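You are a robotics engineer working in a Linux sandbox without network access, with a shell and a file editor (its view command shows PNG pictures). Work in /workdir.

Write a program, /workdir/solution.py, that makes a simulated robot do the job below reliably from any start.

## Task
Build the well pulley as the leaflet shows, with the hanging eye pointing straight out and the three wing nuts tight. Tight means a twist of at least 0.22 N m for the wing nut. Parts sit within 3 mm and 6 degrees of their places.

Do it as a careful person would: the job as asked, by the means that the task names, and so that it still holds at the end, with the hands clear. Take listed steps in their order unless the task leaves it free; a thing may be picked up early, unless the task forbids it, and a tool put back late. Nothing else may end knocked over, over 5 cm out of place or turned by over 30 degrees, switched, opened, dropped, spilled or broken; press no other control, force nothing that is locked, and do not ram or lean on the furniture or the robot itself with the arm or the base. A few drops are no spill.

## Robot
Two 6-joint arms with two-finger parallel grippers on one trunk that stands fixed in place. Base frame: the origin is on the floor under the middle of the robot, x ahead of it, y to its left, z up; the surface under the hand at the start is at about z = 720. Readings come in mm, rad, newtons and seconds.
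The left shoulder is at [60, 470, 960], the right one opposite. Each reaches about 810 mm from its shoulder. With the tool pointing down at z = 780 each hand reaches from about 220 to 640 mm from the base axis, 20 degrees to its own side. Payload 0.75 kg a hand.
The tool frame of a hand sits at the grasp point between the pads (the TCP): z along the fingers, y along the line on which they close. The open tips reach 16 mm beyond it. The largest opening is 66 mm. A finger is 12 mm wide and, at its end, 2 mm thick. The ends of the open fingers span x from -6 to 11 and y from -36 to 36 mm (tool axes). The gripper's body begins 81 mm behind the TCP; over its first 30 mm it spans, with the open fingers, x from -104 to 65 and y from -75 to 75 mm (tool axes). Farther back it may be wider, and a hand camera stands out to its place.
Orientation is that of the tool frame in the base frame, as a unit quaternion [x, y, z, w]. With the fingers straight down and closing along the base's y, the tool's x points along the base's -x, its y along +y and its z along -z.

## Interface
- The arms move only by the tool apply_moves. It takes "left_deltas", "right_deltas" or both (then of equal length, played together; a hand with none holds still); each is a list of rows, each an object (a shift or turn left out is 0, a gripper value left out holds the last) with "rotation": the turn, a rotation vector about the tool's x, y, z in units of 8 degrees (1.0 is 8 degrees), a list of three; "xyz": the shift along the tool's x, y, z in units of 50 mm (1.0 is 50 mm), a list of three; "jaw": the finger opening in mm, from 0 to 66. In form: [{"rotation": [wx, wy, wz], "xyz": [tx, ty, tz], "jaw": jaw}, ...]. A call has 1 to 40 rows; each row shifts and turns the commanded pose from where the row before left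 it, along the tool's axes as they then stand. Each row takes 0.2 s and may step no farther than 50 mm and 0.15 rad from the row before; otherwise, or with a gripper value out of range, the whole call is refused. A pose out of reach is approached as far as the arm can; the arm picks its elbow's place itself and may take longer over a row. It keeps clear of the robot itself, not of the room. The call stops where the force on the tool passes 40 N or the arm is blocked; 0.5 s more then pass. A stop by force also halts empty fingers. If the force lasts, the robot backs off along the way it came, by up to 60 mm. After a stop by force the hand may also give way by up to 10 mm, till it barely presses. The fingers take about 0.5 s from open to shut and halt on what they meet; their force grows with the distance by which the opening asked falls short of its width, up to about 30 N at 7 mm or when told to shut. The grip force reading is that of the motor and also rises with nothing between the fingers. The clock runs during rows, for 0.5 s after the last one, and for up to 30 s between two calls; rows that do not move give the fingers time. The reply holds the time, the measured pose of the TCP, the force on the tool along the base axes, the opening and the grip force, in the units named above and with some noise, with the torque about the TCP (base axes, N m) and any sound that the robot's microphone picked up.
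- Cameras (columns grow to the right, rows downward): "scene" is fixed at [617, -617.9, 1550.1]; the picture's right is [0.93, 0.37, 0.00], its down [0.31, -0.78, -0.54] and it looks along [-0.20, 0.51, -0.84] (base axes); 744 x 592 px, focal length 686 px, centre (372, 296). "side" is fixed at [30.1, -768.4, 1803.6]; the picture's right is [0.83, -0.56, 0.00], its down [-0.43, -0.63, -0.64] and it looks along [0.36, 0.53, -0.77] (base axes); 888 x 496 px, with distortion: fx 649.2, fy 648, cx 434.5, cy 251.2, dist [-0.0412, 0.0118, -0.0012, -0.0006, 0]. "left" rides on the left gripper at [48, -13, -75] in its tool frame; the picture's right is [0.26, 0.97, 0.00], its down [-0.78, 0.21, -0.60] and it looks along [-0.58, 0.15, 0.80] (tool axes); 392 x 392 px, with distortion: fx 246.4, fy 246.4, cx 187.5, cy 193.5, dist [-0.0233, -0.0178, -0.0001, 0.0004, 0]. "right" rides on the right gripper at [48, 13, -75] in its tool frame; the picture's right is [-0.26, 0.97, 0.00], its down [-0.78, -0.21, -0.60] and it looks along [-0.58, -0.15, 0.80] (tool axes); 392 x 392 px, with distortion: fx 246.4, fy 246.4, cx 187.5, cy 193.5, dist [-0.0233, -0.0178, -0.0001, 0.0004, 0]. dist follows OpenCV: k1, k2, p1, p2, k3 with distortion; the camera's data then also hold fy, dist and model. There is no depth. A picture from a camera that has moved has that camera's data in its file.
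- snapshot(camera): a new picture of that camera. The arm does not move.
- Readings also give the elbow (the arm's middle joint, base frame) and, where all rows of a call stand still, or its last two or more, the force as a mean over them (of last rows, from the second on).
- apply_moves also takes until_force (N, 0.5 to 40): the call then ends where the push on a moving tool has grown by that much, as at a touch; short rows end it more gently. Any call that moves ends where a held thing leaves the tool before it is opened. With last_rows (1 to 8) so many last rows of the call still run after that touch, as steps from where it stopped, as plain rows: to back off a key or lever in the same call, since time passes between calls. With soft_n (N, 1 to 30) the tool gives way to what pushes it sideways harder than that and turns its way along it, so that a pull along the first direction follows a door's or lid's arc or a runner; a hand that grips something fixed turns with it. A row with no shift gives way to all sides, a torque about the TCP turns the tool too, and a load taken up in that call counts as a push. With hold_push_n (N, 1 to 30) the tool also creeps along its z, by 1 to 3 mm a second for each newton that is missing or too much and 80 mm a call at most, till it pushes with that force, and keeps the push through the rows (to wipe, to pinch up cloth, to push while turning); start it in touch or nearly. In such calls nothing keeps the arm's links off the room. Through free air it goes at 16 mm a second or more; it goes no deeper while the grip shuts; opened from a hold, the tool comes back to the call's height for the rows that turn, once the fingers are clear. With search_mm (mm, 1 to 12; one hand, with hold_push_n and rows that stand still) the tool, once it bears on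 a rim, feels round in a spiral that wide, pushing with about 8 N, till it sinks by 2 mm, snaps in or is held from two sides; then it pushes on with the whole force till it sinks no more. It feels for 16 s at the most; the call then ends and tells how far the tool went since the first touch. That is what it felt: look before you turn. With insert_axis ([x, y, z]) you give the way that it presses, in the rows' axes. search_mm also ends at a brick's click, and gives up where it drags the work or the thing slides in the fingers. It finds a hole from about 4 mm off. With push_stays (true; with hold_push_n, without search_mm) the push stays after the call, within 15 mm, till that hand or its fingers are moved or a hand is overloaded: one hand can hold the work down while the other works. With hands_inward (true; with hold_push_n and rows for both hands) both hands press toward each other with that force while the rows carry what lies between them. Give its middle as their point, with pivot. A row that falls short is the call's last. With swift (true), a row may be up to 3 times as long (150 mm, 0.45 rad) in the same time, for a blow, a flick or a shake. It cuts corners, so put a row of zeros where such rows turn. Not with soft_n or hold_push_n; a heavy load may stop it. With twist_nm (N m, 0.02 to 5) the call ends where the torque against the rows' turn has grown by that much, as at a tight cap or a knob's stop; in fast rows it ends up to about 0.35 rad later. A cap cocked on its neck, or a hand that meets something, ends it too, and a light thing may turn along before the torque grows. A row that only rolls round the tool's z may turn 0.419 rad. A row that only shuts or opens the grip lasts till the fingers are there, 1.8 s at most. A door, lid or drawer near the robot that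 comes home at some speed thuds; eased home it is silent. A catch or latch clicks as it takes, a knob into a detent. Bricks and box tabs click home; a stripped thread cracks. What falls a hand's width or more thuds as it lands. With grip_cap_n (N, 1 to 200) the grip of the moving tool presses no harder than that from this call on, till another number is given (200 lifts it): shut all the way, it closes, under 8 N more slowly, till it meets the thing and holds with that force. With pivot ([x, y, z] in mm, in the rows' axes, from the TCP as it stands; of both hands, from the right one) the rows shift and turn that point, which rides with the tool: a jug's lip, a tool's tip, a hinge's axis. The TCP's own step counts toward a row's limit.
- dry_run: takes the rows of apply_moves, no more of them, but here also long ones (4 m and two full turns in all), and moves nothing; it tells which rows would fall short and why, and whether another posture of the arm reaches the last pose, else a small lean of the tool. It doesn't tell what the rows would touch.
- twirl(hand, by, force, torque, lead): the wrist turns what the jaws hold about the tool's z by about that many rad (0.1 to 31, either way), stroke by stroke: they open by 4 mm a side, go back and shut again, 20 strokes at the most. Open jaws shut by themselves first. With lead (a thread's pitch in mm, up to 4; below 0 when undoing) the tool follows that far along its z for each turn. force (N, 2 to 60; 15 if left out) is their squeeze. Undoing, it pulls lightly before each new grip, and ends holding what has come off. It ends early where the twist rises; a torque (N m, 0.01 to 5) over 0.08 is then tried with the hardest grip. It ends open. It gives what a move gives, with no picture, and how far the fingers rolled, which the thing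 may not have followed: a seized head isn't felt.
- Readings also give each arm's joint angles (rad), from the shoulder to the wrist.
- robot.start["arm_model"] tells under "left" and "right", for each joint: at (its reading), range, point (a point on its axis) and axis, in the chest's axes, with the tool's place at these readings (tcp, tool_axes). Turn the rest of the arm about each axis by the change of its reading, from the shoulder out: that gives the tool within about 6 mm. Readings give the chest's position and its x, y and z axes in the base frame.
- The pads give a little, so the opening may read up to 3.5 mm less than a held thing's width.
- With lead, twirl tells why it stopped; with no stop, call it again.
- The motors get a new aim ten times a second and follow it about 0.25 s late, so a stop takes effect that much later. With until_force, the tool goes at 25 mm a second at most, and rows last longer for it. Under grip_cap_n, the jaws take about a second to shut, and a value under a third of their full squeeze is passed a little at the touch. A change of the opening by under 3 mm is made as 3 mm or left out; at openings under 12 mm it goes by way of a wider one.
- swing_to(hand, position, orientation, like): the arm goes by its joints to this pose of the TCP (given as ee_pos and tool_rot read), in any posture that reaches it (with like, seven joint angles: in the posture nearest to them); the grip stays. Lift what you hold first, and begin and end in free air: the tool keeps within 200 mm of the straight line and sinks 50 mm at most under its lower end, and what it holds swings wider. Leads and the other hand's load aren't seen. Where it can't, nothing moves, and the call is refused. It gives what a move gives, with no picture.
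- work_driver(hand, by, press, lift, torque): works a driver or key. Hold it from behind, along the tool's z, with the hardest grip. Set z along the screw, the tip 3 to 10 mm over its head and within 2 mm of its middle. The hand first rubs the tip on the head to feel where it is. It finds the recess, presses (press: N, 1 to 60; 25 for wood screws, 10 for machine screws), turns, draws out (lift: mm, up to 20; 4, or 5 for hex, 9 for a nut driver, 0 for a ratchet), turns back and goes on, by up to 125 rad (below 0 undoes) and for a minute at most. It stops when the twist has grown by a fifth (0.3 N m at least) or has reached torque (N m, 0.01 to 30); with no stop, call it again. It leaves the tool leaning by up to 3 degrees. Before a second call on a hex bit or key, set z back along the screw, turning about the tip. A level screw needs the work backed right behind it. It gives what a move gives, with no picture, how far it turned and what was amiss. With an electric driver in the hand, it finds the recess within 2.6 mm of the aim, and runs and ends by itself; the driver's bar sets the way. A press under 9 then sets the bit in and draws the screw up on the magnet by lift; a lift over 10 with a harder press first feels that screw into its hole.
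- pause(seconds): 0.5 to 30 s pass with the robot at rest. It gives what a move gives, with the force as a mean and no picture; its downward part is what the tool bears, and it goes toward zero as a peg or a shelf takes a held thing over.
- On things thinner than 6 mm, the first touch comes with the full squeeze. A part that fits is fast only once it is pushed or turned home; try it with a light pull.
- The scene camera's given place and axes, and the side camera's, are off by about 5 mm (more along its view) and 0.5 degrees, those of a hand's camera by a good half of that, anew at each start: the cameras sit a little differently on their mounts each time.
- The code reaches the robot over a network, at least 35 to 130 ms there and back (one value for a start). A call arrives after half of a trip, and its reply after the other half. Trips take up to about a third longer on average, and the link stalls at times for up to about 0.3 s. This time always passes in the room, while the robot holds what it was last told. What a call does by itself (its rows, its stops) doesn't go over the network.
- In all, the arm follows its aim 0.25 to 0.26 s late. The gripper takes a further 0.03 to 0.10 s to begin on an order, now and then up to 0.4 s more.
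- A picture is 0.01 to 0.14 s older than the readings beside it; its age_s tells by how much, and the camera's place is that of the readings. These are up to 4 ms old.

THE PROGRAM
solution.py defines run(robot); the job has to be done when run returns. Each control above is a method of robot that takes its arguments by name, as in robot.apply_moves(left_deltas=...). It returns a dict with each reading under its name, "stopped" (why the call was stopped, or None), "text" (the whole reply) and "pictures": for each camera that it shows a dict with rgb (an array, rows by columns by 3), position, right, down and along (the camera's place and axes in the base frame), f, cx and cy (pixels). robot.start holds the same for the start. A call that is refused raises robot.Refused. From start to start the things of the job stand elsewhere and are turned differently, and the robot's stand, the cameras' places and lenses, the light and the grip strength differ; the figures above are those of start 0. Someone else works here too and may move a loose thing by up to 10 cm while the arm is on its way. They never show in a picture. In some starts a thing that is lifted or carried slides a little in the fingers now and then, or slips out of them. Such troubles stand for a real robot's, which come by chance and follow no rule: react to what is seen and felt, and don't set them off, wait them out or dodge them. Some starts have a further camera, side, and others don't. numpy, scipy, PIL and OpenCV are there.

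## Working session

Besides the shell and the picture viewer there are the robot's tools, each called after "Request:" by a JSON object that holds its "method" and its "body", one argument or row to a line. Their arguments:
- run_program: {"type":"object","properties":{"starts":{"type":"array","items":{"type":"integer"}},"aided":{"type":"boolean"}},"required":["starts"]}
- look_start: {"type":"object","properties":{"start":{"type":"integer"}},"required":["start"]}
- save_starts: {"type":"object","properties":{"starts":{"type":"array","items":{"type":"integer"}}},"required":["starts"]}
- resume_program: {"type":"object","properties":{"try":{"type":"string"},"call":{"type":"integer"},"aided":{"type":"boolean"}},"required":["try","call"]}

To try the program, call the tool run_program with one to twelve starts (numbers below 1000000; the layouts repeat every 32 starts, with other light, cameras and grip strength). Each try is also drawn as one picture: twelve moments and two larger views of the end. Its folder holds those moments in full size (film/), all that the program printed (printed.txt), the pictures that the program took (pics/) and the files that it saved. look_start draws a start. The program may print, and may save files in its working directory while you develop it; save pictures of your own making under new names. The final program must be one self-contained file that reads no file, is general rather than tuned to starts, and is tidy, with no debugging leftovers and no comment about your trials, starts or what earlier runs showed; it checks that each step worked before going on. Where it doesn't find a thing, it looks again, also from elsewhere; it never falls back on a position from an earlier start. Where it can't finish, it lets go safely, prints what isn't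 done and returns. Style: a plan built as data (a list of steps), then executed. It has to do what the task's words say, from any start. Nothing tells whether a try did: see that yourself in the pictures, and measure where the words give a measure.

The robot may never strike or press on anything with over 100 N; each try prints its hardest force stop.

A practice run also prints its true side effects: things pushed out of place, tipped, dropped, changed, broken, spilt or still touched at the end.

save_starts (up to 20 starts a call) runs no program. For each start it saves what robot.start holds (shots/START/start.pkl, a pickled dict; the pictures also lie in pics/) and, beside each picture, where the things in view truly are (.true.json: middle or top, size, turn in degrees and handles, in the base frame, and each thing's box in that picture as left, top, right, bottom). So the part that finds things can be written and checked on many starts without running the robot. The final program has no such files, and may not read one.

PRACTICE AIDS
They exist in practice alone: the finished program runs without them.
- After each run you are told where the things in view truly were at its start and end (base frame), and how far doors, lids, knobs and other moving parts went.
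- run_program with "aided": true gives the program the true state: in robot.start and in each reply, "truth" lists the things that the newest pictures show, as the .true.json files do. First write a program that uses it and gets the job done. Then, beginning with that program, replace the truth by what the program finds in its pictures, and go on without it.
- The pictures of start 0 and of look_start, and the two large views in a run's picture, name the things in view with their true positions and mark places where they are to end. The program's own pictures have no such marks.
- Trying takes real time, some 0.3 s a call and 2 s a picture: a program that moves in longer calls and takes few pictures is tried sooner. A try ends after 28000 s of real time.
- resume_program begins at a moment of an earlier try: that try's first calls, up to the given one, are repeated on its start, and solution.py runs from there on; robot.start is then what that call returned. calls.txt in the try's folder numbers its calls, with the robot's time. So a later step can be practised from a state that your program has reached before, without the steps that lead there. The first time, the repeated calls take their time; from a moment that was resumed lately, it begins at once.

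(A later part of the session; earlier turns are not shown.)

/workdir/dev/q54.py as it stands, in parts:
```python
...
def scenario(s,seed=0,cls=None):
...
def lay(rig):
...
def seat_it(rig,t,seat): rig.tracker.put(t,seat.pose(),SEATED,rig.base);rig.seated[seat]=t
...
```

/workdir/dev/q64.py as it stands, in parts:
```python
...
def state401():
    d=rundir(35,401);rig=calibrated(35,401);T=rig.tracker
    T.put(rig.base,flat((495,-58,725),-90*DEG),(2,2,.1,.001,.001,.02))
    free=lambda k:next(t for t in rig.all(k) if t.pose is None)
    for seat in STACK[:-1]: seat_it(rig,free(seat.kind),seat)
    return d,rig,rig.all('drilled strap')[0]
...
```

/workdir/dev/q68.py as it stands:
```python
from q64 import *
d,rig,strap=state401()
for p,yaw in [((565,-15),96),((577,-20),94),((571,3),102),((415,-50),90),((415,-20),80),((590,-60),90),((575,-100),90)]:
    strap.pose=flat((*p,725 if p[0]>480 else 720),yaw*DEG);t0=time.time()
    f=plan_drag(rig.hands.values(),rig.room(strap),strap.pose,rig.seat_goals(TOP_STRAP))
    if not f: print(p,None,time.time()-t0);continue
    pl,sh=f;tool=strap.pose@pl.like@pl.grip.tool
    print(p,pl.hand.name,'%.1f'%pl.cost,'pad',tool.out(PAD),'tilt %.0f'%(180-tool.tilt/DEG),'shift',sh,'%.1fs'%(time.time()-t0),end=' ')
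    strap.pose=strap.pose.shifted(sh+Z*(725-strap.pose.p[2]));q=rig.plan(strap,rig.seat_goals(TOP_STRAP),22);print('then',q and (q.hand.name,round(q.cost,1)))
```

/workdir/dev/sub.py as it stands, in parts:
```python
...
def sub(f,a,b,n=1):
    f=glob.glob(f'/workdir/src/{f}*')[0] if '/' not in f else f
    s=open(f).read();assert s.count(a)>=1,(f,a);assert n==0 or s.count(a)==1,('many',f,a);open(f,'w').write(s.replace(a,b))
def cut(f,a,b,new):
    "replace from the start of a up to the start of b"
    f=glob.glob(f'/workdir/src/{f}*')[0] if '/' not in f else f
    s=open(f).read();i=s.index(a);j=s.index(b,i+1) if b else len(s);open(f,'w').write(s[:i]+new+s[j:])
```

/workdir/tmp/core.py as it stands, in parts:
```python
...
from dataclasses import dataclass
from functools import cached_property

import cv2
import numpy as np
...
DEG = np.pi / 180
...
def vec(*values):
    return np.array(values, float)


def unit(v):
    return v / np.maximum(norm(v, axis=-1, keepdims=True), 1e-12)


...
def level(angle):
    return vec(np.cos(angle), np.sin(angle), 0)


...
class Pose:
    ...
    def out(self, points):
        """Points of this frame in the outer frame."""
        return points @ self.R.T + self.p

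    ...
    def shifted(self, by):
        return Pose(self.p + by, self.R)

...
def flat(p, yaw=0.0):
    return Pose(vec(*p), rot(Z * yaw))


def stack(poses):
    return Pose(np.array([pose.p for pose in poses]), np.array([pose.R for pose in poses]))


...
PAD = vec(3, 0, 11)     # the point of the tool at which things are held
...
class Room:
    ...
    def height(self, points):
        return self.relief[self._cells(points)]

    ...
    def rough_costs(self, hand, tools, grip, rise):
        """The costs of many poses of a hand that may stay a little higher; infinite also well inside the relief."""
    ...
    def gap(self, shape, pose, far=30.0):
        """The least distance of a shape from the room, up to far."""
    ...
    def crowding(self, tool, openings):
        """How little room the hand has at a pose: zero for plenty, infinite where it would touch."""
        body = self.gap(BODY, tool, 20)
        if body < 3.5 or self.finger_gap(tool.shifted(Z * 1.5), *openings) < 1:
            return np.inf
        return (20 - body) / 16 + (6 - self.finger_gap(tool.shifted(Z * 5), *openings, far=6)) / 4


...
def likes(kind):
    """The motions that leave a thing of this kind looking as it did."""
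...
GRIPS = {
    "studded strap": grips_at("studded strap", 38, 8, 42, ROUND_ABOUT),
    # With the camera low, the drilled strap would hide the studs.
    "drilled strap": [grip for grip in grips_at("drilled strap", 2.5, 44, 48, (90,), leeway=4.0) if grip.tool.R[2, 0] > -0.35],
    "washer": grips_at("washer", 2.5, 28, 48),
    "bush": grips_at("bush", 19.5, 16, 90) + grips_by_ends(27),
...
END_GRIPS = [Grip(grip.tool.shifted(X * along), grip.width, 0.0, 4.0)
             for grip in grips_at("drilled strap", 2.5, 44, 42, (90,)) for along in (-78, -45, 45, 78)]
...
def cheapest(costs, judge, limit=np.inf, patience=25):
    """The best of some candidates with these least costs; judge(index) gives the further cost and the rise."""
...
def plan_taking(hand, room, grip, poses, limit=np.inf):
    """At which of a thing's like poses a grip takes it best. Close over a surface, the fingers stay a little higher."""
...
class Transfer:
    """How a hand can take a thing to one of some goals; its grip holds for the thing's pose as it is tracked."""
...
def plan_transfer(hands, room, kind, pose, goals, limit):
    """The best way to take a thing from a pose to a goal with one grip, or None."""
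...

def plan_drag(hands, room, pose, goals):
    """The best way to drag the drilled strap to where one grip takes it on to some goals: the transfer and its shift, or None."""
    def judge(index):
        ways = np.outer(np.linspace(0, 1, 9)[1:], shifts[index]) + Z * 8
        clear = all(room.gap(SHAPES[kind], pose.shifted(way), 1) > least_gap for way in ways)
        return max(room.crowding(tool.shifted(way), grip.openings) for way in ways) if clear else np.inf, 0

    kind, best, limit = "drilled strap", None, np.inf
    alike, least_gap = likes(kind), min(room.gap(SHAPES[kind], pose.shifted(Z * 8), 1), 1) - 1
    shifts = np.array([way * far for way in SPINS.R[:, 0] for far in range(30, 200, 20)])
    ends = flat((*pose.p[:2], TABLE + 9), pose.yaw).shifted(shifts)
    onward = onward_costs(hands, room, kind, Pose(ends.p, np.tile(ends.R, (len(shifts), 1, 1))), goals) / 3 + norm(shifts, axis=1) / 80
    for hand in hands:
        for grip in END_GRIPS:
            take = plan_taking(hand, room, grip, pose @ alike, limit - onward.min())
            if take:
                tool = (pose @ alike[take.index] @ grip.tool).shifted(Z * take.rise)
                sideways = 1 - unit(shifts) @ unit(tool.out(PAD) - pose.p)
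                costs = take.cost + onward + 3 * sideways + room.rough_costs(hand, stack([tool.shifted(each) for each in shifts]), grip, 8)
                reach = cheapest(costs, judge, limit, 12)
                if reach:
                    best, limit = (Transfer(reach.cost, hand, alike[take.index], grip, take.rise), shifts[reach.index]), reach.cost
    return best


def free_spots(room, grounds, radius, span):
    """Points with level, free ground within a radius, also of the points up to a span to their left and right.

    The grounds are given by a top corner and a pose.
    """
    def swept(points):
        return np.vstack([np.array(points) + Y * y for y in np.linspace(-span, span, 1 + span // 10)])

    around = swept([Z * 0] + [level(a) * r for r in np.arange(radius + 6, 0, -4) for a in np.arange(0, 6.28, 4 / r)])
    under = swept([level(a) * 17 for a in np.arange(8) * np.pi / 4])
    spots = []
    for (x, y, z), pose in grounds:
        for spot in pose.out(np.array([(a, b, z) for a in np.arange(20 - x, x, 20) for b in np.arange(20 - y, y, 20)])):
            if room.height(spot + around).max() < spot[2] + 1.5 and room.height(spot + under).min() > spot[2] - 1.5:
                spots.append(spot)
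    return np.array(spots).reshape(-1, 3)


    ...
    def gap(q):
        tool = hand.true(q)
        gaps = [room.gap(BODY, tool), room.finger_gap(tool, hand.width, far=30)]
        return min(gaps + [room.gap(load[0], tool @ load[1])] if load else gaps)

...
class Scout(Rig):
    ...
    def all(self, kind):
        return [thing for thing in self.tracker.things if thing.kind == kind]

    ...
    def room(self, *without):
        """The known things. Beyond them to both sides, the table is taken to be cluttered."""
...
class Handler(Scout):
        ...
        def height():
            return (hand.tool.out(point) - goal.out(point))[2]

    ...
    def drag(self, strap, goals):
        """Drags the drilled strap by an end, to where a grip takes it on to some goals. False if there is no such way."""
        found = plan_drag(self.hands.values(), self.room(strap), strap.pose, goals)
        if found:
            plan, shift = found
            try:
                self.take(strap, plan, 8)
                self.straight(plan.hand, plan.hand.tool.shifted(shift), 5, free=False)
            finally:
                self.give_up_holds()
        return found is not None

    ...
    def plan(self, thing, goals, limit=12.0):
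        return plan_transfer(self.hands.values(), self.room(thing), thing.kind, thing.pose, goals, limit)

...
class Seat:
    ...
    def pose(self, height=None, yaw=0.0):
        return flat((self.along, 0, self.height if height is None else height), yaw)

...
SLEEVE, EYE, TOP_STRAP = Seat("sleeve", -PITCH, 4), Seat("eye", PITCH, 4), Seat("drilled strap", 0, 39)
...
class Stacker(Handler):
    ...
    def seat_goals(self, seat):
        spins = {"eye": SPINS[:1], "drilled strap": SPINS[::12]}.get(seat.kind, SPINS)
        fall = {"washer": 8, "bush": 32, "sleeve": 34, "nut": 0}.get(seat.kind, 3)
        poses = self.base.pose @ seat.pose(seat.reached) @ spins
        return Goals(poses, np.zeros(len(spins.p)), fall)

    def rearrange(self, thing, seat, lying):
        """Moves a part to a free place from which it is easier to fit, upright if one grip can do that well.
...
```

```bash
cd /workdir/dev; python3 - <<'E'
from sub import *
cut('p5','def plan_drag(','def free_spots(','''def drag_shifts(hands, room, strap, goals):
    """The free ways by which the drilled strap slides to a place from which one grip takes it to some goals, with their costs."""
    least_gap = room.gap(strap.shape, strap.pose.shifted(Z * 8), 1) - 1
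    for way in (level(strap.pose.yaw + turn * DEG) for turn in range(0, 360, 15)):
        for far in range(15, 200, 15):
            if room.gap(strap.shape, strap.pose.shifted(way * far + Z * 8), 1) <= least_gap:
                break
            end = flat(strap.pose.p * (1, 1, 0) + way * far, strap.pose.yaw)
            end = end.shifted(Z * room.height(end.out(strap.shape.cloud)).max())
            onward = far % 45 == 0 and plan_transfer(hands, room, strap.kind, end, goals, 16.0)
            if onward:
                yield way * far, onward.cost / 3 + far / 80


def plan_drag(hands, room, strap, goals):
    """The best grip by an end of the drilled strap and the shift to drag it by, or None. Pulling it lengthwise is best."""
    def judge(index):
        return max(room.crowding(tool.shifted(shifts[index] * share + Z * 8), grip.openings) for share in np.linspace(0, 1, 9)), 0

    ways, alike, best, limit = list(drag_shifts(hands, room, strap, goals)), likes(strap.kind), None, np.inf
    if not ways:
        return None
    shifts, onward = map(np.array, zip(*ways))
    for hand, grip in product(hands, END_GRIPS):
        take = plan_taking(hand, room, grip, strap.pose @ alike, limit - onward.min())
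        if take:
            tool = (strap.pose @ alike[take.index] @ grip.tool).shifted(Z * take.rise)
            sideways = 1 - unit(shifts) @ unit(tool.out(PAD) - strap.pose.p)
            leave = room.rough_costs(hand, stack([tool.shifted(shift) for shift in shifts]), grip, 8)
            reach = cheapest(take.cost + 3 * sideways + leave + onward, judge, limit)
            if reach:
                best, limit = (Transfer(reach.cost, hand, alike[take.index], grip, take.rise), shifts[reach.index]), reach.cost
    return best


''')
sub('p8','self.room(strap), strap.pose, goals)','self.room(strap), strap, goals)')
sub('p1','from functools import cached_property\n','from functools import cached_property\nfrom itertools import product\n')
sub('/workdir/dev/q68.py','rig.room(strap),strap.pose,','rig.room(strap),strap,')
E
cat ../src/p*.py > ../tmp/core.py; python3 q68.py
cat > q70.py <<'E'
# drops of the drilled strap about the pulley, in many layouts
from q54 import *
import collections
C=collections.Counter()
for s in map(int,sys.argv[1:]):
    rig,T=scenario(s,1);lay(rig);rng=np.random.default_rng(s)
    free=lambda k:next(t for t in rig.all(k) if t.holder is None)
    for seat in STACK[:-1]: seat_it(rig,free(seat.kind),seat)
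    strap=rig.all('drilled strap')[0];room=rig.room(strap);n=0
    rig.take=lambda *a:None;rig.set_down=lambda *a:None
    while n<7:
        p=flat(rig.base.pose.p*(1,1,0)+vec(rng.uniform(-110,110),rng.uniform(-60,160),0),rng.normal(90,25)*DEG)
        z=room.height(p.out(strap.shape.cloud)).max()
        if z>730: continue
        n+=1;strap.pose=p.shifted(Z*z);t0=time.time();G=rig.seat_goals(TOP_STRAP)
        how='direct' if rig.plan(strap,G,16) else 'relay' if rig.rearrange(strap,TOP_STRAP,False) else None
        if not how:
            f=plan_drag(rig.hands.values(),room,strap,G);how='drag' if f else 'NONE'
            print(s,rig.base.pose.p[:2].astype(int),'strap',(p.p-rig.base.pose.p)[:2].astype(int),round(p.yaw/DEG),how,f and (f[0].hand.name,round(f[0].cost,1),f[1][:2].astype(int)),'%.0fs'%(time.time()-t0),flush=True)
        C[how]+=1
print(C)
E
(timeout 500 python3 q70.py 1 3 9 16 17 25 > ../tmp/o1 2>&1 &  timeout 500 python3 q70.py 0 7 12 18 22 30 > ../tmp/o2 2>&1; wait); cat ../tmp/o1 ../tmp/o2
```

```text
(565, -15) None 0.7618205547332764
(577, -20) None 0.2711668014526367
(571, 3) None 0.3731517791748047
(415, -50) left 1.8 pad [415.   28.  722.5] tilt 0 shift [11.6 43.5  0. ] 5.2s then ('left', np.float64(3.3))
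(415, -20) right 2.0 pad [401.5 -96.8 722.5] tilt 0 shift [  3.9 -44.8   0. ] 4.7s then None
(590, -60) None 0.25857019424438477
(575, -100) right 5.2 pad [ 575.  -178.   727.5] tilt 6 shift [ 22.5 -39.    0. ] 0.5s then None
1 [397 -83] strap [70 90] 98 drag ('left', np.float64(1.0), array([-6, 44])) 3s
3 [422 -42] strap [-91  -7] 100 drag ('left', np.float64(1.7), array([-8, 44])) 5s
3 [422 -42] strap [-84  26] 81 drag ('left', np.float64(1.6), array([18, 41])) 5s
3 [422 -42] strap [100   2] 84 drag ('right', np.float64(2.1), array([ -4, -44])) 1s
3 [422 -42] strap [ 94 -14] 92 drag ('right', np.float64(2.4), array([-20, -39])) 2s
17 [488 -38] strap [ 75 -24] 77 NONE None 1s
17 [488 -38] strap [109 123] 105 drag ('left', np.float64(1.8), array([-11,  43])) 3s
17 [488 -38] strap [-48  78] 62 drag ('left', np.float64(1.0), array([21, 39])) 3s
17 [488 -38] strap [-91  -5] 87 drag ('right', np.float64(2.0), array([ -2, -44])) 5s
17 [488 -38] strap [-90  -5] 80 drag ('right', np.float64(1.7), array([  3, -44])) 5s
25 [507 -23] strap [ 94 -53] 85 NONE None 0s
25 [507 -23] strap [79  4] 103 NONE None 1s
25 [507 -23] strap [96 44] 111 NONE None 1s
25 [507 -23] strap [94 34] 75 NONE None 1s
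Counter({'direct': 26, 'drag': 9, 'NONE': 5, 'relay': 2})
0 [499 -37] strap [ 95 119] 91 drag ('left', np.float64(2.2), array([ 0, 44])) 1s
0 [499 -37] strap [105  90] 96 drag ('left', np.float64(2.8), array([-15,  42])) 1s
7 [473 -44] strap [91 78] 93 drag ('left', np.float64(2.0), array([-2, 44])) 1s
7 [473 -44] strap [-76  36] 76 drag ('right', np.float64(2.0), array([  0, -44])) 4s
7 [473 -44] strap [82 85] 88 drag ('left', np.float64(2.0), array([ 1, 44])) 1s
12 [457  27] strap [-86  -3] 67 drag ('right', np.float64(1.6), array([ -6, -44])) 5s
12 [457  27] strap [87 50] 105 drag ('left', np.float64(1.9), array([-11,  43])) 2s
18 [466 -42] strap [ 92 -31] 90 drag ('right', np.float64(2.0), array([  0, -44])) 1s
18 [466 -42] strap [82 12] 90 NONE None 1s
18 [466 -42] strap [ 97 145] 34 NONE None 1s
22 [449 -38] strap [97 97] 128 drag ('left', np.float64(1.7), array([-27,  35])) 1s
22 [449 -38] strap [107  76] 137 drag ('left', np.float64(2.5), array([-66,  60])) 1s
30 [407 -91] strap [ 20 112] 149 drag ('left', np.float64(1.2), array([-38,  23])) 2s
30 [407 -91] strap [88 26] 106 drag ('right', np.float64(2.3), array([ 12, -43])) 2s
30 [407 -91] strap [58 74] 135 drag ('left', np.float64(3.1), array([-90, 155])) 0s
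30 [407 -91] strap [94 -8] 67 drag ('right', np.float64(2.7), array([ -6, -44])) 2s
Counter({'direct': 24, 'drag': 14, 'relay': 2, 'NONE': 2})
```

```bash
cd /workdir/dev; cat > q69.py <<'E'
from q64 import *
d,rig,strap=state401();G=rig.seat_goals(TOP_STRAP)
for p,yaw in [((565,-15),96),((577,-20),94)]:
  strap.pose=flat((*p,725),yaw*DEG);room=rig.room(strap)
  print('start gap',[round(room.gap(strap.shape,strap.pose.shifted(Z*z),1),1) for z in (4,5.8,8)])
  for turn in (0,15):
    way=level(strap.pose.yaw+turn*DEG)
    for far in range(15,230,15):
        end=flat(strap.pose.p*(1,1,0)+way*far,strap.pose.yaw);end=end.shifted(Z*room.height(end.out(strap.shape.cloud)).max())
        o=plan_transfer(rig.hands.values(),room,strap.kind,end,G,22)
        tk=min((r.cost for h in rig.hands.values() for g in GRIPS[strap.kind] for r in [plan_taking(h,room,g,end@likes(strap.kind))] if r),default=99)
        print(turn,far,end.p,[round(room.gap(strap.shape,strap.pose.shifted(way*far+Z*z),1),1) for z in (5.8,8)],o and round(o.cost,1),round(tk,1))
E
python3 q69.py | sed 's/np.float64//g'
```

```text
start gap [1, 1, (0.0)]
0 15 [563.4  -0.1 755. ] [1, (0.0)] None 99
0 30 [561.9  14.8 755. ] [1, (0.0)] 2.5 1.3
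0 45 [560.3  29.8 755. ] [1, (0.0)] 2.1 0.9
0 60 [558.7  44.7 755. ] [1, (0.0)] 2.1 0.8
0 75 [557.2  59.6 725. ] [1, (0.7)] None 99
0 90 [555.6  74.5 725. ] [1, 1] None 99
0 105 [554.   89.4 729. ] [1, 1] None 0.6
0 120 [552.5 104.3 729. ] [1, 1] None 0.2
0 135 [550.9 119.3 729. ] [1, 1] 2.7 0.2
0 150 [549.3 134.2 729. ] [1, 1] 2.7 0.1
0 165 [547.8 149.1 729. ] [1, 1] 2.7 0.1
0 180 [546.2 164.  739. ] [(-3.2), (-3.2)] 2.5 0.0
0 195 [544.6 178.9 739. ] [(-4.2), (-4.0)] 2.7 0.0
0 210 [543.  193.8 739. ] [(-4.2), (-4.0)] 2.7 0.0
0 225 [541.5 208.8 739. ] [(-3.6), (-3.6)] 2.6 0.0
15 15 [559.6  -1.  755. ] [1, (0.0)] None 99
15 30 [554.2  13.  755. ] [1, (0.0)] 2.2 1.0
15 45 [548.9  27.  755. ] [1, (0.0)] 2.1 0.8
15 60 [543.5  41.  755. ] [1, (0.0)] 2.1 0.6
15 75 [538.1  55.  755. ] [1, (0.0)] 2.0 0.5
15 90 [532.7  69.  755. ] [1, (0.0)] 2.0 0.3
15 105 [527.4  83.  755. ] [1, (0.0)] 2.0 0.2
15 120 [522.  97. 729.] [1, 1] None 0.1
15 135 [516.6 111.  729. ] [1, 1] 2.8 0.0
15 150 [511.2 125.  729. ] [1, 1] 2.7 0.0
15 165 [505.9 139.  729. ] [1, 1] 2.7 0.0
15 180 [500.5 153.  739. ] [(-1.8), (-1.8)] 2.1 0.0
15 195 [495.1 167.  729. ] [1, 1] 3.1 0.4
15 210 [489.7 181.1 729. ] [1, 1] 4.3 0.9
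15 225 [484.4 195.1 729. ] [1, 1] None 0.9
start gap [1, 1, 1]
0 15 [576.  -5. 725.] [1, 1] None 99
0 30 [574.9   9.9 725. ] [1, 1] None 99
0 45 [573.9  24.9 725. ] [1, 1] None 99
0 60 [572.8  39.9 725. ] [1, 1] None 99
0 75 [571.8  54.8 725. ] [1, 1] None 99
0 90 [570.7  69.8 725. ] [1, 1] None 99
0 105 [569.7  84.7 725. ] [1, 1] None 99
0 120 [568.6  99.7 729. ] [1, 1] 3.0 0.7
0 135 [567.6 114.7 729. ] [1, 1] 2.7 0.4
0 150 [566.5 129.6 729. ] [1, 1] 2.7 0.2
0 165 [565.5 144.6 729. ] [1, 1] 2.7 0.2
0 180 [564.4 159.6 729. ] [1, 1] 2.7 0.1
0 195 [563.4 174.5 729. ] [1, 1] None 1.1
0 210 [562.4 189.5 729. ] [1, 1] 4.3 1.0
0 225 [561.3 204.5 729. ] [1, 1] 4.4 0.9
15 15 [572.1  -5.8 725. ] [1, 1] None 99
15 30 [567.2   8.4 755. ] [1, (0.0)] None 99
15 45 [562.3  22.5 755. ] [1, (0.0)] 2.8 1.5
15 60 [557.5  36.7 755. ] [1, (0.0)] 2.1 0.9
15 75 [552.6  50.9 755. ] [1, (0.0)] 2.1 0.7
15 90 [547.7  65.1 755. ] [1, (0.0)] 2.0 0.5
15 105 [542.8  79.3 725. ] [1, 1] None 99
15 120 [537.9  93.5 729. ] [1, 1] None 0.4
15 135 [533.  107.6 729. ] [1, 1] 3.0 0.1
15 150 [528.2 121.8 729. ] [1, 1] 2.7 0.1
15 165 [523.3 136.  729. ] [1, 1] 2.7 0.0
15 180 [518.4 150.2 739. ] [(-1.6), (-1.6)] 2.1 0.0
15 195 [513.5 164.4 729. ] [(-0.8), (-1.0)] 2.9 0.0
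15 210 [508.6 178.6 729. ] [(-0.8), (-1.0)] None 0.9
15 225 [503.7 192.7 729. ] [(-0.8), (-1.0)] 4.3 0.9
```

```bash
cd /workdir; ls src; wc -l src/*.py solution.py; cat dev/q68.py; cat dev/q69.py; cat dev/q70.py
```

```text
p1_geometry.py
p2_arm.py
p3_vision.py
p4_motion.py
p5_planning.py
p6_finding.py
p7_scout.py
p8_handling.py
p9a_building.py
p9b_screwing.py
p9c_plan.py
   304 src/p1_geometry.py
   127 src/p2_arm.py
   472 src/p3_vision.py
   206 src/p4_motion.py
   373 src/p5_planning.py
   278 src/p6_finding.py
   316 src/p7_scout.py
   258 src/p8_handling.py
   373 src/p9a_building.py
   191 src/p9b_screwing.py
    69 src/p9c_plan.py
  2902 solution.py
  5869 total
from q64 import *
d,rig,strap=state401()
for p,yaw in [((565,-15),96),((577,-20),94),((571,3),102),((415,-50),90),((415,-20),80),((590,-60),90),((575,-100),90)]:
    strap.pose=flat((*p,725 if p[0]>480 else 720),yaw*DEG);t0=time.time()
    f=plan_drag(rig.hands.values(),rig.room(strap),strap,rig.seat_goals(TOP_STRAP))
    if not f: print(p,None,time.time()-t0);continue
    pl,sh=f;tool=strap.pose@pl.like@pl.grip.tool
    print(p,pl.hand.name,'%.1f'%pl.cost,'pad',tool.out(PAD),'tilt %.0f'%(180-tool.tilt/DEG),'shift',sh,'%.1fs'%(time.time()-t0),end=' ')
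    strap.pose=strap.pose.shifted(sh+Z*(725-strap.pose.p[2]));q=rig.plan(strap,rig.seat_goals(TOP_STRAP),22);print('then',q and (q.hand.name,round(q.cost,1)))
from q64 import *
d,rig,strap=state401();G=rig.seat_goals(TOP_STRAP)
for p,yaw in [((565,-15),96),((577,-20),94)]:
  strap.pose=flat((*p,725),yaw*DEG);room=rig.room(strap)
  print('start gap',[round(room.gap(strap.shape,strap.pose.shifted(Z*z),1),1) for z in (4,5.8,8)])
  for turn in (0,15):
    way=level(strap.pose.yaw+turn*DEG)
    for far in range(15,230,15):
        end=flat(strap.pose.p*(1,1,0)+way*far,strap.pose.yaw);end=end.shifted(Z*room.height(end.out(strap.shape.cloud)).max())
        o=plan_transfer(rig.hands.values(),room,strap.kind,end,G,22)
        tk=min((r.cost for h in rig.hands.values() for g in GRIPS[strap.kind] for r in [plan_taking(h,room,g,end@likes(strap.kind))] if r),default=99)
        print(turn,far,end.p,[round(room.gap(strap.shape,strap.pose.shifted(way*far+Z*z),1),1) for z in (5.8,8)],o and round(o.cost,1),round(tk,1))
# drops of the drilled strap about the pulley, in many layouts
from q54 import *
import collections
C=collections.Counter()
for s in map(int,sys.argv[1:]):
    rig,T=scenario(s,1);lay(rig);rng=np.random.default_rng(s)
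    free=lambda k:next(t for t in rig.all(k) if t.holder is None)
    for seat in STACK[:-1]: seat_it(rig,free(seat.kind),seat)
    strap=rig.all('drilled strap')[0];room=rig.room(strap);n=0
    rig.take=lambda *a:None;rig.set_down=lambda *a:None
    while n<7:
        p=flat(rig.base.pose.p*(1,1,0)+vec(rng.uniform(-110,110),rng.uniform(-60,160),0),rng.normal(90,25)*DEG)
        z=room.height(p.out(strap.shape.cloud)).max()
        if z>730: continue
        n+=1;strap.pose=p.shifted(Z*z);t0=time.time();G=rig.seat_goals(TOP_STRAP)
        how='direct' if rig.plan(strap,G,16) else 'relay' if rig.rearrange(strap,TOP_STRAP,False) else None
        if not how:
            f=plan_drag(rig.hands.values(),room,strap,G);how='drag' if f else 'NONE'
            print(s,rig.base.pose.p[:2].astype(int),'strap',(p.p-rig.base.pose.p)[:2].astype(int),round(p.yaw/DEG),how,f and (f[0].hand.name,round(f[0].cost,1),f[1][:2].astype(int)),'%.0fs'%(time.time()-t0),flush=True)
        C[how]+=1
print(C)
```

```bash
cd /workdir; cat src/p5*.py
```

```text
# ------------------------------------------------------------------------------------------------------ planning

PAD = vec(3, 0, 11)     # the point of the tool at which things are held
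TIP = vec(3, 0, 16)     # and that with which the shut fingers press
SPARE = 13.0            # how much wider than a thing the fingers are opened
SPINS = stack([flat(Z * 0, a) for a in np.arange(24) * 15 * DEG])


class Room:
    """What a hand has to keep clear of: the table and some (shape, pose) pairs; and poses that have served it ill."""

    def __init__(self, pairs, shunned=()):
        self.pairs, self.shunned = pairs, shunned
        self.cloud = np.vstack([Z * 0] + [pose.out(shape.cloud) for shape, pose in pairs])

    CELL, CORNER, CELLS = 2.0, vec(150, -850), (400, 850)

    def _cells(self, points):
        cells = np.rint((points[..., :2] - self.CORNER) / self.CELL).astype(int)
        return tuple(np.clip(cells[..., i], 0, self.CELLS[i] - 1) for i in (0, 1))

    @cached_property
    def relief(self):
        """The height of the room over a grid on the table."""
        relief = np.full(self.CELLS, TABLE)
        for shape, pose in self.pairs:
            for solid, planes in zip(shape.solids, shape.planes_by_solid):
                window = tuple(slice(cells.min(), cells.max() + 1) for cells in self._cells(pose.out(solid)))
                places = np.moveaxis(np.mgrid[window], 0, -1) * self.CELL + self.CORNER - pose.p[:2]
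                normals = planes[:, :3] @ pose.R.T
                upward = normals[:, 2] > 0
                limits = -(places @ normals[:, :2].T + planes[:, 3]) / (normals[:, 2] + np.where(upward, 1e-6, -1e-6))
                top, bottom = limits[..., upward].min(-1), limits[..., ~upward].max(-1)
                relief[window] = np.maximum(relief[window], np.where(top > bottom, top + pose.p[2], 0))
        return relief

    def height(self, points):
        return self.relief[self._cells(points)]

    def misgivings(self, tools):
        return sum(1.5 * np.exp(-((tools.p - pose.p) ** 2).sum(1) / 400 - ((tools.R - pose.R) ** 2).sum((1, 2)) / 0.3)
                   for pose in self.shunned)

    def rough_costs(self, hand, tools, grip, rise):
        """The costs of many poses of a hand that may stay a little higher; infinite also well inside the relief."""
        misgivings, tools = self.misgivings(tools), tools.shifted(Z * rise)
        costs = pose_costs(hand, tools) + misgivings
        some = np.flatnonzero(np.isfinite(costs))
        fingers = [shape.cloud[::9] + Y * side * grip.openings[1] / 2 for side, shape in FINGERS.items()]
        for probes, least in ((np.vstack(fingers), -4), (BODY.cloud[::4], 3)):
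            points = probes @ tools.R[some].transpose(0, 2, 1) + tools.p[some, None]
            fits = (points[..., 2] - self.height(points)).min(1, initial=np.inf) > least
            costs[some[~fits]], some = np.inf, some[fits]
        return costs

    def gap(self, shape, pose, far=30.0):
        """The least distance of a shape from the room, up to far."""
        points, centre = pose.out(shape.cloud), pose.out(shape.centre)
        gap = min(far, points[:, 2].min() - TABLE)
        for other, where in self.pairs:
            near = norm(points - where.out(other.centre), axis=1) < other.radius + gap
            if near.any():
                gap = min(gap, other.distance(where.into(points[near])).min())
        near = (((self.cloud - centre) ** 2).sum(1) < (shape.radius + gap) ** 2) & (self.cloud[:, 2] > points[:, 2].min() - gap)
        return min(gap, shape.distance(pose.into(self.cloud[near])).min()) if near.any() else gap

    def finger_gap(self, tool, *openings, far=8.0):
        return min(self.gap(shape, tool.shifted(tool.R[:, 1] * side * opening / 2), far)
                   for side, shape in FINGERS.items() for opening in openings)

    def crowding(self, tool, openings):
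        """How little room the hand has at a pose: zero for plenty, infinite where it would touch."""
        body = self.gap(BODY, tool, 20)
        if body < 3.5 or self.finger_gap(tool.shifted(Z * 1.5), *openings) < 1:
            return np.inf
        return (20 - body) / 16 + (6 - self.finger_gap(tool.shifted(Z * 5), *openings, far=6)) / 4


@dataclass
class Grip:
    """A way to hold a thing: the tool's pose in the thing's axes, and the width between the fingers."""
    tool: Pose
    width: float
    cost: float = 0.0
    leeway: float = 3.0     # how much higher it still holds

    @property
    def openings(self):
        return self.width, min(self.width + SPARE, 66)


def grips_at(kind, height, width, reach, azimuths=(0,), cost=0.0, leeway=3.0):
    """Grips across a thing's axis, swung about the closing line by up to reach degrees from straight above."""
    own = Room([(SHAPES[kind], flat(Z * 1000))])
    turns = [hand_axes((azimuth + 90) * DEG, swing_by * DEG) for azimuth in azimuths for swing_by in range(-reach, reach + 1, 6)]
    grips = [Grip(Pose(Z * height - R @ PAD, R), width, cost, leeway) for R in turns]
    return [grip for grip in grips if own.finger_gap(grip.tool.shifted(Z * 1000), width + 4, far=1) > 0.3]


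def grips_by_ends(length, azimuths=(0,), sides=(1,), cost=1.0):
    """Grips along a thing's axis."""
    turns = [rot(Z * azimuth * DEG) @ np.array([side * X, side * Z, -Y]).T for azimuth in azimuths for side in sides]
    return [Grip(Pose(Z * length / 2 - R @ PAD, R), length, cost) for R in turns]


def likes(kind):
    """The motions that leave a thing of this kind looking as it did."""
    flip = Pose(Z * SHAPES[kind].corners[:, 2].max(), rot(X * np.pi))
    spins = SPINS[::{"eye": 24, "studded strap": 24, "nut": 12, "drilled strap": 12, "wheel": 6}.get(kind, 1)]
    if kind in ("nut", "studded strap"):
        return spins
    flipped = flip @ spins
    return Pose(np.vstack([spins.p, flipped.p]), np.vstack([spins.R, flipped.R]))


ROUND_ABOUT = range(0, 360, 30)
GRIPS = {
    "studded strap": grips_at("studded strap", 38, 8, 42, ROUND_ABOUT),
    # With the camera low, the drilled strap would hide the studs.
    "drilled strap": [grip for grip in grips_at("drilled strap", 2.5, 44, 48, (90,), leeway=4.0) if grip.tool.R[2, 0] > -0.35],
    "washer": grips_at("washer", 2.5, 28, 48),
    "bush": grips_at("bush", 19.5, 16, 90) + grips_by_ends(27),
    "sleeve": grips_at("sleeve", 27, 16, 90) + grips_at("sleeve", 17.5, 16, 90, cost=1.0) + grips_by_ends(35),
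    "wheel": grips_at("wheel", 23, 30, 42, range(0, 90, 15)),
    "eye": grips_at("eye", 28.5, 21, 60, ROUND_ABOUT),
    "nut": (grips_at("nut", 14, 39, 180, leeway=4.5) + grips_at("nut", 10, 39, 150, cost=2.0)
            + grips_at("nut", 7, 15, 48, (90,), cost=1.5) + grips_by_ends(9.5, range(-24, 25, 12), (1, -1), 2.0)),
}
# These do not carry the drilled strap, but they drag it.
END_GRIPS = [Grip(grip.tool.shifted(X * along), grip.width, 0.0, 4.0)
             for grip in grips_at("drilled strap", 2.5, 44, 42, (90,)) for along in (-78, -45, 45, 78)]


@dataclass
class Reach:
    """A pose of a thing that a hand can serve: which one of those offered, how far above it, and the cost."""
    cost: float
    index: int
    rise: float


def cheapest(costs, judge, limit=np.inf, patience=25):
    """The best of some candidates with these least costs; judge(index) gives the further cost and the rise."""
    best = None
    for index in np.argsort(costs)[:patience]:
        if not costs[index] < limit:
            break
        further, rise = judge(index)
        if costs[index] + further < limit:
            best = Reach(costs[index] + further, index, rise)
            limit = best.cost - 0.05
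    return best


def pose_costs(hand, tools):
    """The cost of each pose, as far as the arm alone tells it; the closing line should lie level."""
    lean = np.abs(tools.R[:, 2, 1])
    return (np.maximum(hand.strain(tools), hand.strain(tools.shifted(Z * 25)))
            + np.where((lean < 0.65) & (tools.axis[:, 2] < -0.45), (lean / 0.3) ** 2, np.inf))


def least_tilts(hand, points):
    """How far the fingers have to point away from the shoulder for their tips to reach each point."""
    tilts, length = np.arange(0, 61, 1) * DEG, hand.palm + 16
    offsets = (points - hand.shoulder)[..., None, :]
    wrists = np.hypot(norm(offsets[..., :2], axis=-1) - length * np.sin(tilts), offsets[..., 2] + length * np.cos(tilts))
    reach = np.abs(hand.upper + hand.fore * np.exp(1j * np.maximum(0.66 - 0.55 * tilts, 0.46)))
    return tilts[np.minimum((np.minimum.accumulate(wrists - reach, -1) > 0).sum(-1), len(tilts) - 1)]


def upright_tool(hand, place, yaw, point, roll):
    """The most upright pose with a point of the tool at a place and its x along yaw or against it.

    Of the two, it is the one at which the wrist is nearer to a roll.
    """
    lean = rot(cross(level(heading(place - hand.shoulder)), Z) * least_tilts(hand, place))
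    tools = [Pose(place - R @ point, R) for R in (lean @ hand_axes(yaw), lean @ hand_axes(yaw + np.pi))]
    return min(tools, key=lambda tool: abs(hand.solve(tool)[5] - roll))


def plan_taking(hand, room, grip, poses, limit=np.inf):
    """At which of a thing's like poses a grip takes it best. Close over a surface, the fingers stay a little higher."""
    tools = poses @ grip.tool

    def judge(index):
        rise = np.clip(0.3 - room.finger_gap(tools[index], *grip.openings, far=1), 0, grip.leeway)
        return rise / 4 + room.crowding(tools[index].shifted(Z * rise), grip.openings), rise

    return cheapest(room.rough_costs(hand, tools, grip, 2), judge, limit)


@dataclass
class Goals:
    """Poses in which a thing may be left, with their costs, and how far above them it may be let go."""
    poses: Pose
    costs: np.ndarray
    fall: float = 0.0


def plan_leaving(hand, room, grip, goals, limit=np.inf):
    """In which of the goals a grip leaves a thing best, and how far above it the fingers have to open."""
    tools = goals.poses @ grip.tool

    def judge(index):
        rises = np.r_[0:min(goals.fall, 5):1.5, 6:goals.fall:4, goals.fall]
        best = room.crowding(tools[index].shifted(Z * goals.fall), grip.openings) + goals.fall / 20, goals.fall
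        for rise in rises[:-1]:
            tool = tools[index].shifted(Z * rise)
            if np.isfinite(best[0]) and rise / 20 < best[0] and np.isfinite(hand.strain(tool)):
                best = min(best, (room.crowding(tool, grip.openings) + rise / 20, rise))
        return best

    return cheapest(room.rough_costs(hand, tools, grip, goals.fall) + goals.costs, judge, limit)


@dataclass
class Transfer:
    """How a hand can take a thing to one of some goals; its grip holds for the thing's pose as it is tracked."""
    cost: float
    hand: Hand
    like: Pose
    grip: Grip
    rise: float


def plan_transfer(hands, room, kind, pose, goals, limit):
    """The best way to take a thing from a pose to a goal with one grip, or None."""
    alike = likes(kind)
    poses = pose @ alike
    options = [(grip.cost + pose_costs(hand, poses @ grip.tool).min(), hand, grip) for hand in hands for grip in GRIPS[kind]]
    best = None
    for least, hand, grip in sorted(options, key=lambda option: option[0]):
        if least >= limit:
            break
        least_leave = (pose_costs(hand, goals.poses.shifted(Z * goals.fall) @ grip.tool) + goals.costs).min(initial=np.inf)
        take = least + least_leave < limit and plan_taking(hand, room, grip, poses, limit - grip.cost - least_leave)
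        leave = take and plan_leaving(hand, room, grip, goals, limit - grip.cost - take.cost)
        if leave:
            best = Transfer(grip.cost + take.cost + leave.cost, hand, alike[take.index], grip, take.rise)
            limit = best.cost - 0.05
    return best


def onward_costs(hands, room, kind, poses, goals):
    """For many poses of a thing, about what it costs at least to take it on from there to some goals."""
    alike, costs = likes(kind), np.full(len(poses.p), np.inf)
    alike = alike[np.abs(alike.R[:, 0, 0]) > 0.99]
    for hand in hands:
        for grip in GRIPS[kind]:
            leave = grip.cost + (room.rough_costs(hand, goals.poses @ grip.tool, grip, goals.fall) + goals.costs).min(initial=np.inf)
            for like in alike if np.isfinite(leave) else ():
                some = np.flatnonzero(costs > leave)
                costs[some] = np.minimum(costs[some], leave + room.rough_costs(hand, poses[some] @ like @ grip.tool, grip, 2))
    return costs


def drag_shifts(hands, room, strap, goals):
    """The free ways by which the drilled strap slides to a place from which one grip takes it to some goals, with their costs."""
    least_gap = room.gap(strap.shape, strap.pose.shifted(Z * 8), 1) - 1
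    for way in (level(strap.pose.yaw + turn * DEG) for turn in range(0, 360, 15)):
        for far in range(15, 200, 15):
            if room.gap(strap.shape, strap.pose.shifted(way * far + Z * 8), 1) <= least_gap:
                break
            end = flat(strap.pose.p * (1, 1, 0) + way * far, strap.pose.yaw)
            end = end.shifted(Z * room.height(end.out(strap.shape.cloud)).max())
            onward = far % 45 == 0 and plan_transfer(hands, room, strap.kind, end, goals, 16.0)
            if onward:
                yield way * far, onward.cost / 3 + far / 80


def plan_drag(hands, room, strap, goals):
    """The best grip by an end of the drilled strap and the shift to drag it by, or None. Pulling it lengthwise is best."""
    def judge(index):
        return max(room.crowding(tool.shifted(shifts[index] * share + Z * 8), grip.openings) for share in np.linspace(0, 1, 9)), 0

    ways, alike, best, limit = list(drag_shifts(hands, room, strap, goals)), likes(strap.kind), None, np.inf
    if not ways:
        return None
    shifts, onward = map(np.array, zip(*ways))
    for hand, grip in product(hands, END_GRIPS):
        take = plan_taking(hand, room, grip, strap.pose @ alike, limit - onward.min())
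        if take:
            tool = (strap.pose @ alike[take.index] @ grip.tool).shifted(Z * take.rise)
            sideways = 1 - unit(shifts) @ unit(tool.out(PAD) - strap.pose.p)
            leave = room.rough_costs(hand, stack([tool.shifted(shift) for shift in shifts]), grip, 8)
            reach = cheapest(take.cost + 3 * sideways + leave + onward, judge, limit)
            if reach:
                best, limit = (Transfer(reach.cost, hand, alike[take.index], grip, take.rise), shifts[reach.index]), reach.cost
    return best


def free_spots(room, grounds, radius, span):
    """Points with level, free ground within a radius, also of the points up to a span to their left and right.

    The grounds are given by a top corner and a pose.
    """
    def swept(points):
        return np.vstack([np.array(points) + Y * y for y in np.linspace(-span, span, 1 + span // 10)])

    around = swept([Z * 0] + [level(a) * r for r in np.arange(radius + 6, 0, -4) for a in np.arange(0, 6.28, 4 / r)])
    under = swept([level(a) * 17 for a in np.arange(8) * np.pi / 4])
    spots = []
    for (x, y, z), pose in grounds:
        for spot in pose.out(np.array([(a, b, z) for a in np.arange(20 - x, x, 20) for b in np.arange(20 - y, y, 20)])):
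            if room.height(spot + around).max() < spot[2] + 1.5 and room.height(spot + under).min() > spot[2] - 1.5:
                spots.append(spot)
    return np.array(spots).reshape(-1, 3)


def goals_at(spots, kind, tilts):
    """The poses of a thing on spots, turned and then tilted about its x; tilts maps degrees to costs.

    The drilled strap lies from left to right, and drops a little, since the fingertips reach below it.
    """
    shape, (spins, fall) = SHAPES[kind], (SPINS[6::12], 6.0) if kind == "drilled strap" else (SPINS, 1.5)
    R = np.vstack([spins.R @ rot(X * tilt * DEG) for tilt in tilts])
    offsets = -R @ shape.centre - np.outer((R[:, 2] @ (shape.corners - shape.centre).T).min(1), Z)
    poses = Pose((spots[:, None] + offsets).reshape(-1, 3), np.tile(R, (len(spots), 1, 1)))
    return Goals(poses, np.tile(np.repeat(vec(*tilts.values()), len(spins.p)), len(spots)), fall)


OUTLOOKS = np.array([hand_axes(yaw * DEG, tilt * DEG) for yaw in range(0, 360, 20) for tilt in (-30, -15, 0, 15)])


def plan_look(hands, room, point, distance, sights):
    """A hand and a pose from which it sees a point, as far as can be from some earlier lines of sight."""
    def option(hand):
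        sight = OUTLOOKS @ hand.mount.R @ unit(vec(0, -0.2, 1))
        tools = Pose(point - sight * distance - OUTLOOKS @ hand.mount.p, OUTLOOKS)
        alike = sum(np.exp(-((sight - earlier) ** 2).sum(1) / 0.25) for earlier in sights)
        effort = np.abs((hand.inverse(tools) - hand.q) * vec(1, 1, 1, 0.3, 0.3, 0.15)).max(1)

        def judge(index):
            eye, tool = point - sight[index] * distance, tools[index]
            blocked = sum(shape.hides(pose.into(point[None]), pose.into(eye), 4)[0] for shape, pose in room.pairs)
            cramped = room.gap(BODY, tool) < 20 or room.finger_gap(tool, 66, far=20) < 15
            return np.inf if cramped else 3.0 * blocked, 0

        reach = cheapest(hand.strain(tools) + room.misgivings(tools) + 3 * alike + 0.5 * effort, judge, patience=60)
        return (reach.cost, hand, tools[reach.index], sight[reach.index]) if reach else (np.inf, None, None, None)

    return min(map(option, hands), key=lambda found: found[0])[1:]


def plan_way(hand, room, goal, load=None, clearance=22, pace=26):
    """A path of the joints to goal that arches over the room. The load is the held (shape, pose in the tool)."""
    def gap(q):
        tool = hand.true(q)
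        gaps = [room.gap(BODY, tool), room.finger_gap(tool, hand.width, far=30)]
        return min(gaps + [room.gap(load[0], tool @ load[1])] if load else gaps)

    def path(arch, shares):
        height = np.clip(np.minimum(shares, 1 - shares) / 0.25, 0, 1) * (arch > 0)
        along = shares if arch == 0 else np.clip((shares - 0.1) / 0.8, 0, 1)
        return hand.q + np.outer(along, goal - hand.q) - np.outer(np.sin(height * np.pi / 2), vec(0, arch, 0, 0, 0, 0))

    length = np.abs((goal - hand.q) * vec(550, 550, 450, 220, 220, 190)).max()
    ends, best = (gap(hand.q), gap(goal)), None
    for arch in (0, 0.03, 0.07, 0.15, 0.25, 0.4, 0.6):
        steps = (length + 1100 * arch) / pace
        shares = np.linspace(0, 1, int(steps * 1.3) + 3)[1:-1]
        from_ends = steps * pace / 3 * np.c_[shares, 1 - shares]
        needed = np.minimum(clearance, (np.array(ends) - 2 + from_ends / 2).min(1))
        lack = max(need - gap(q) for need, q in zip(needed, path(arch, shares)))
        if best is None or lack < best[0] - 2:
            best = lack, path(arch, eased(steps))
        if lack <= 0:
            break
    if best[0] > 16:
        raise Trouble(f"the {hand.name} hand finds no free way")
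    return best[1]
```

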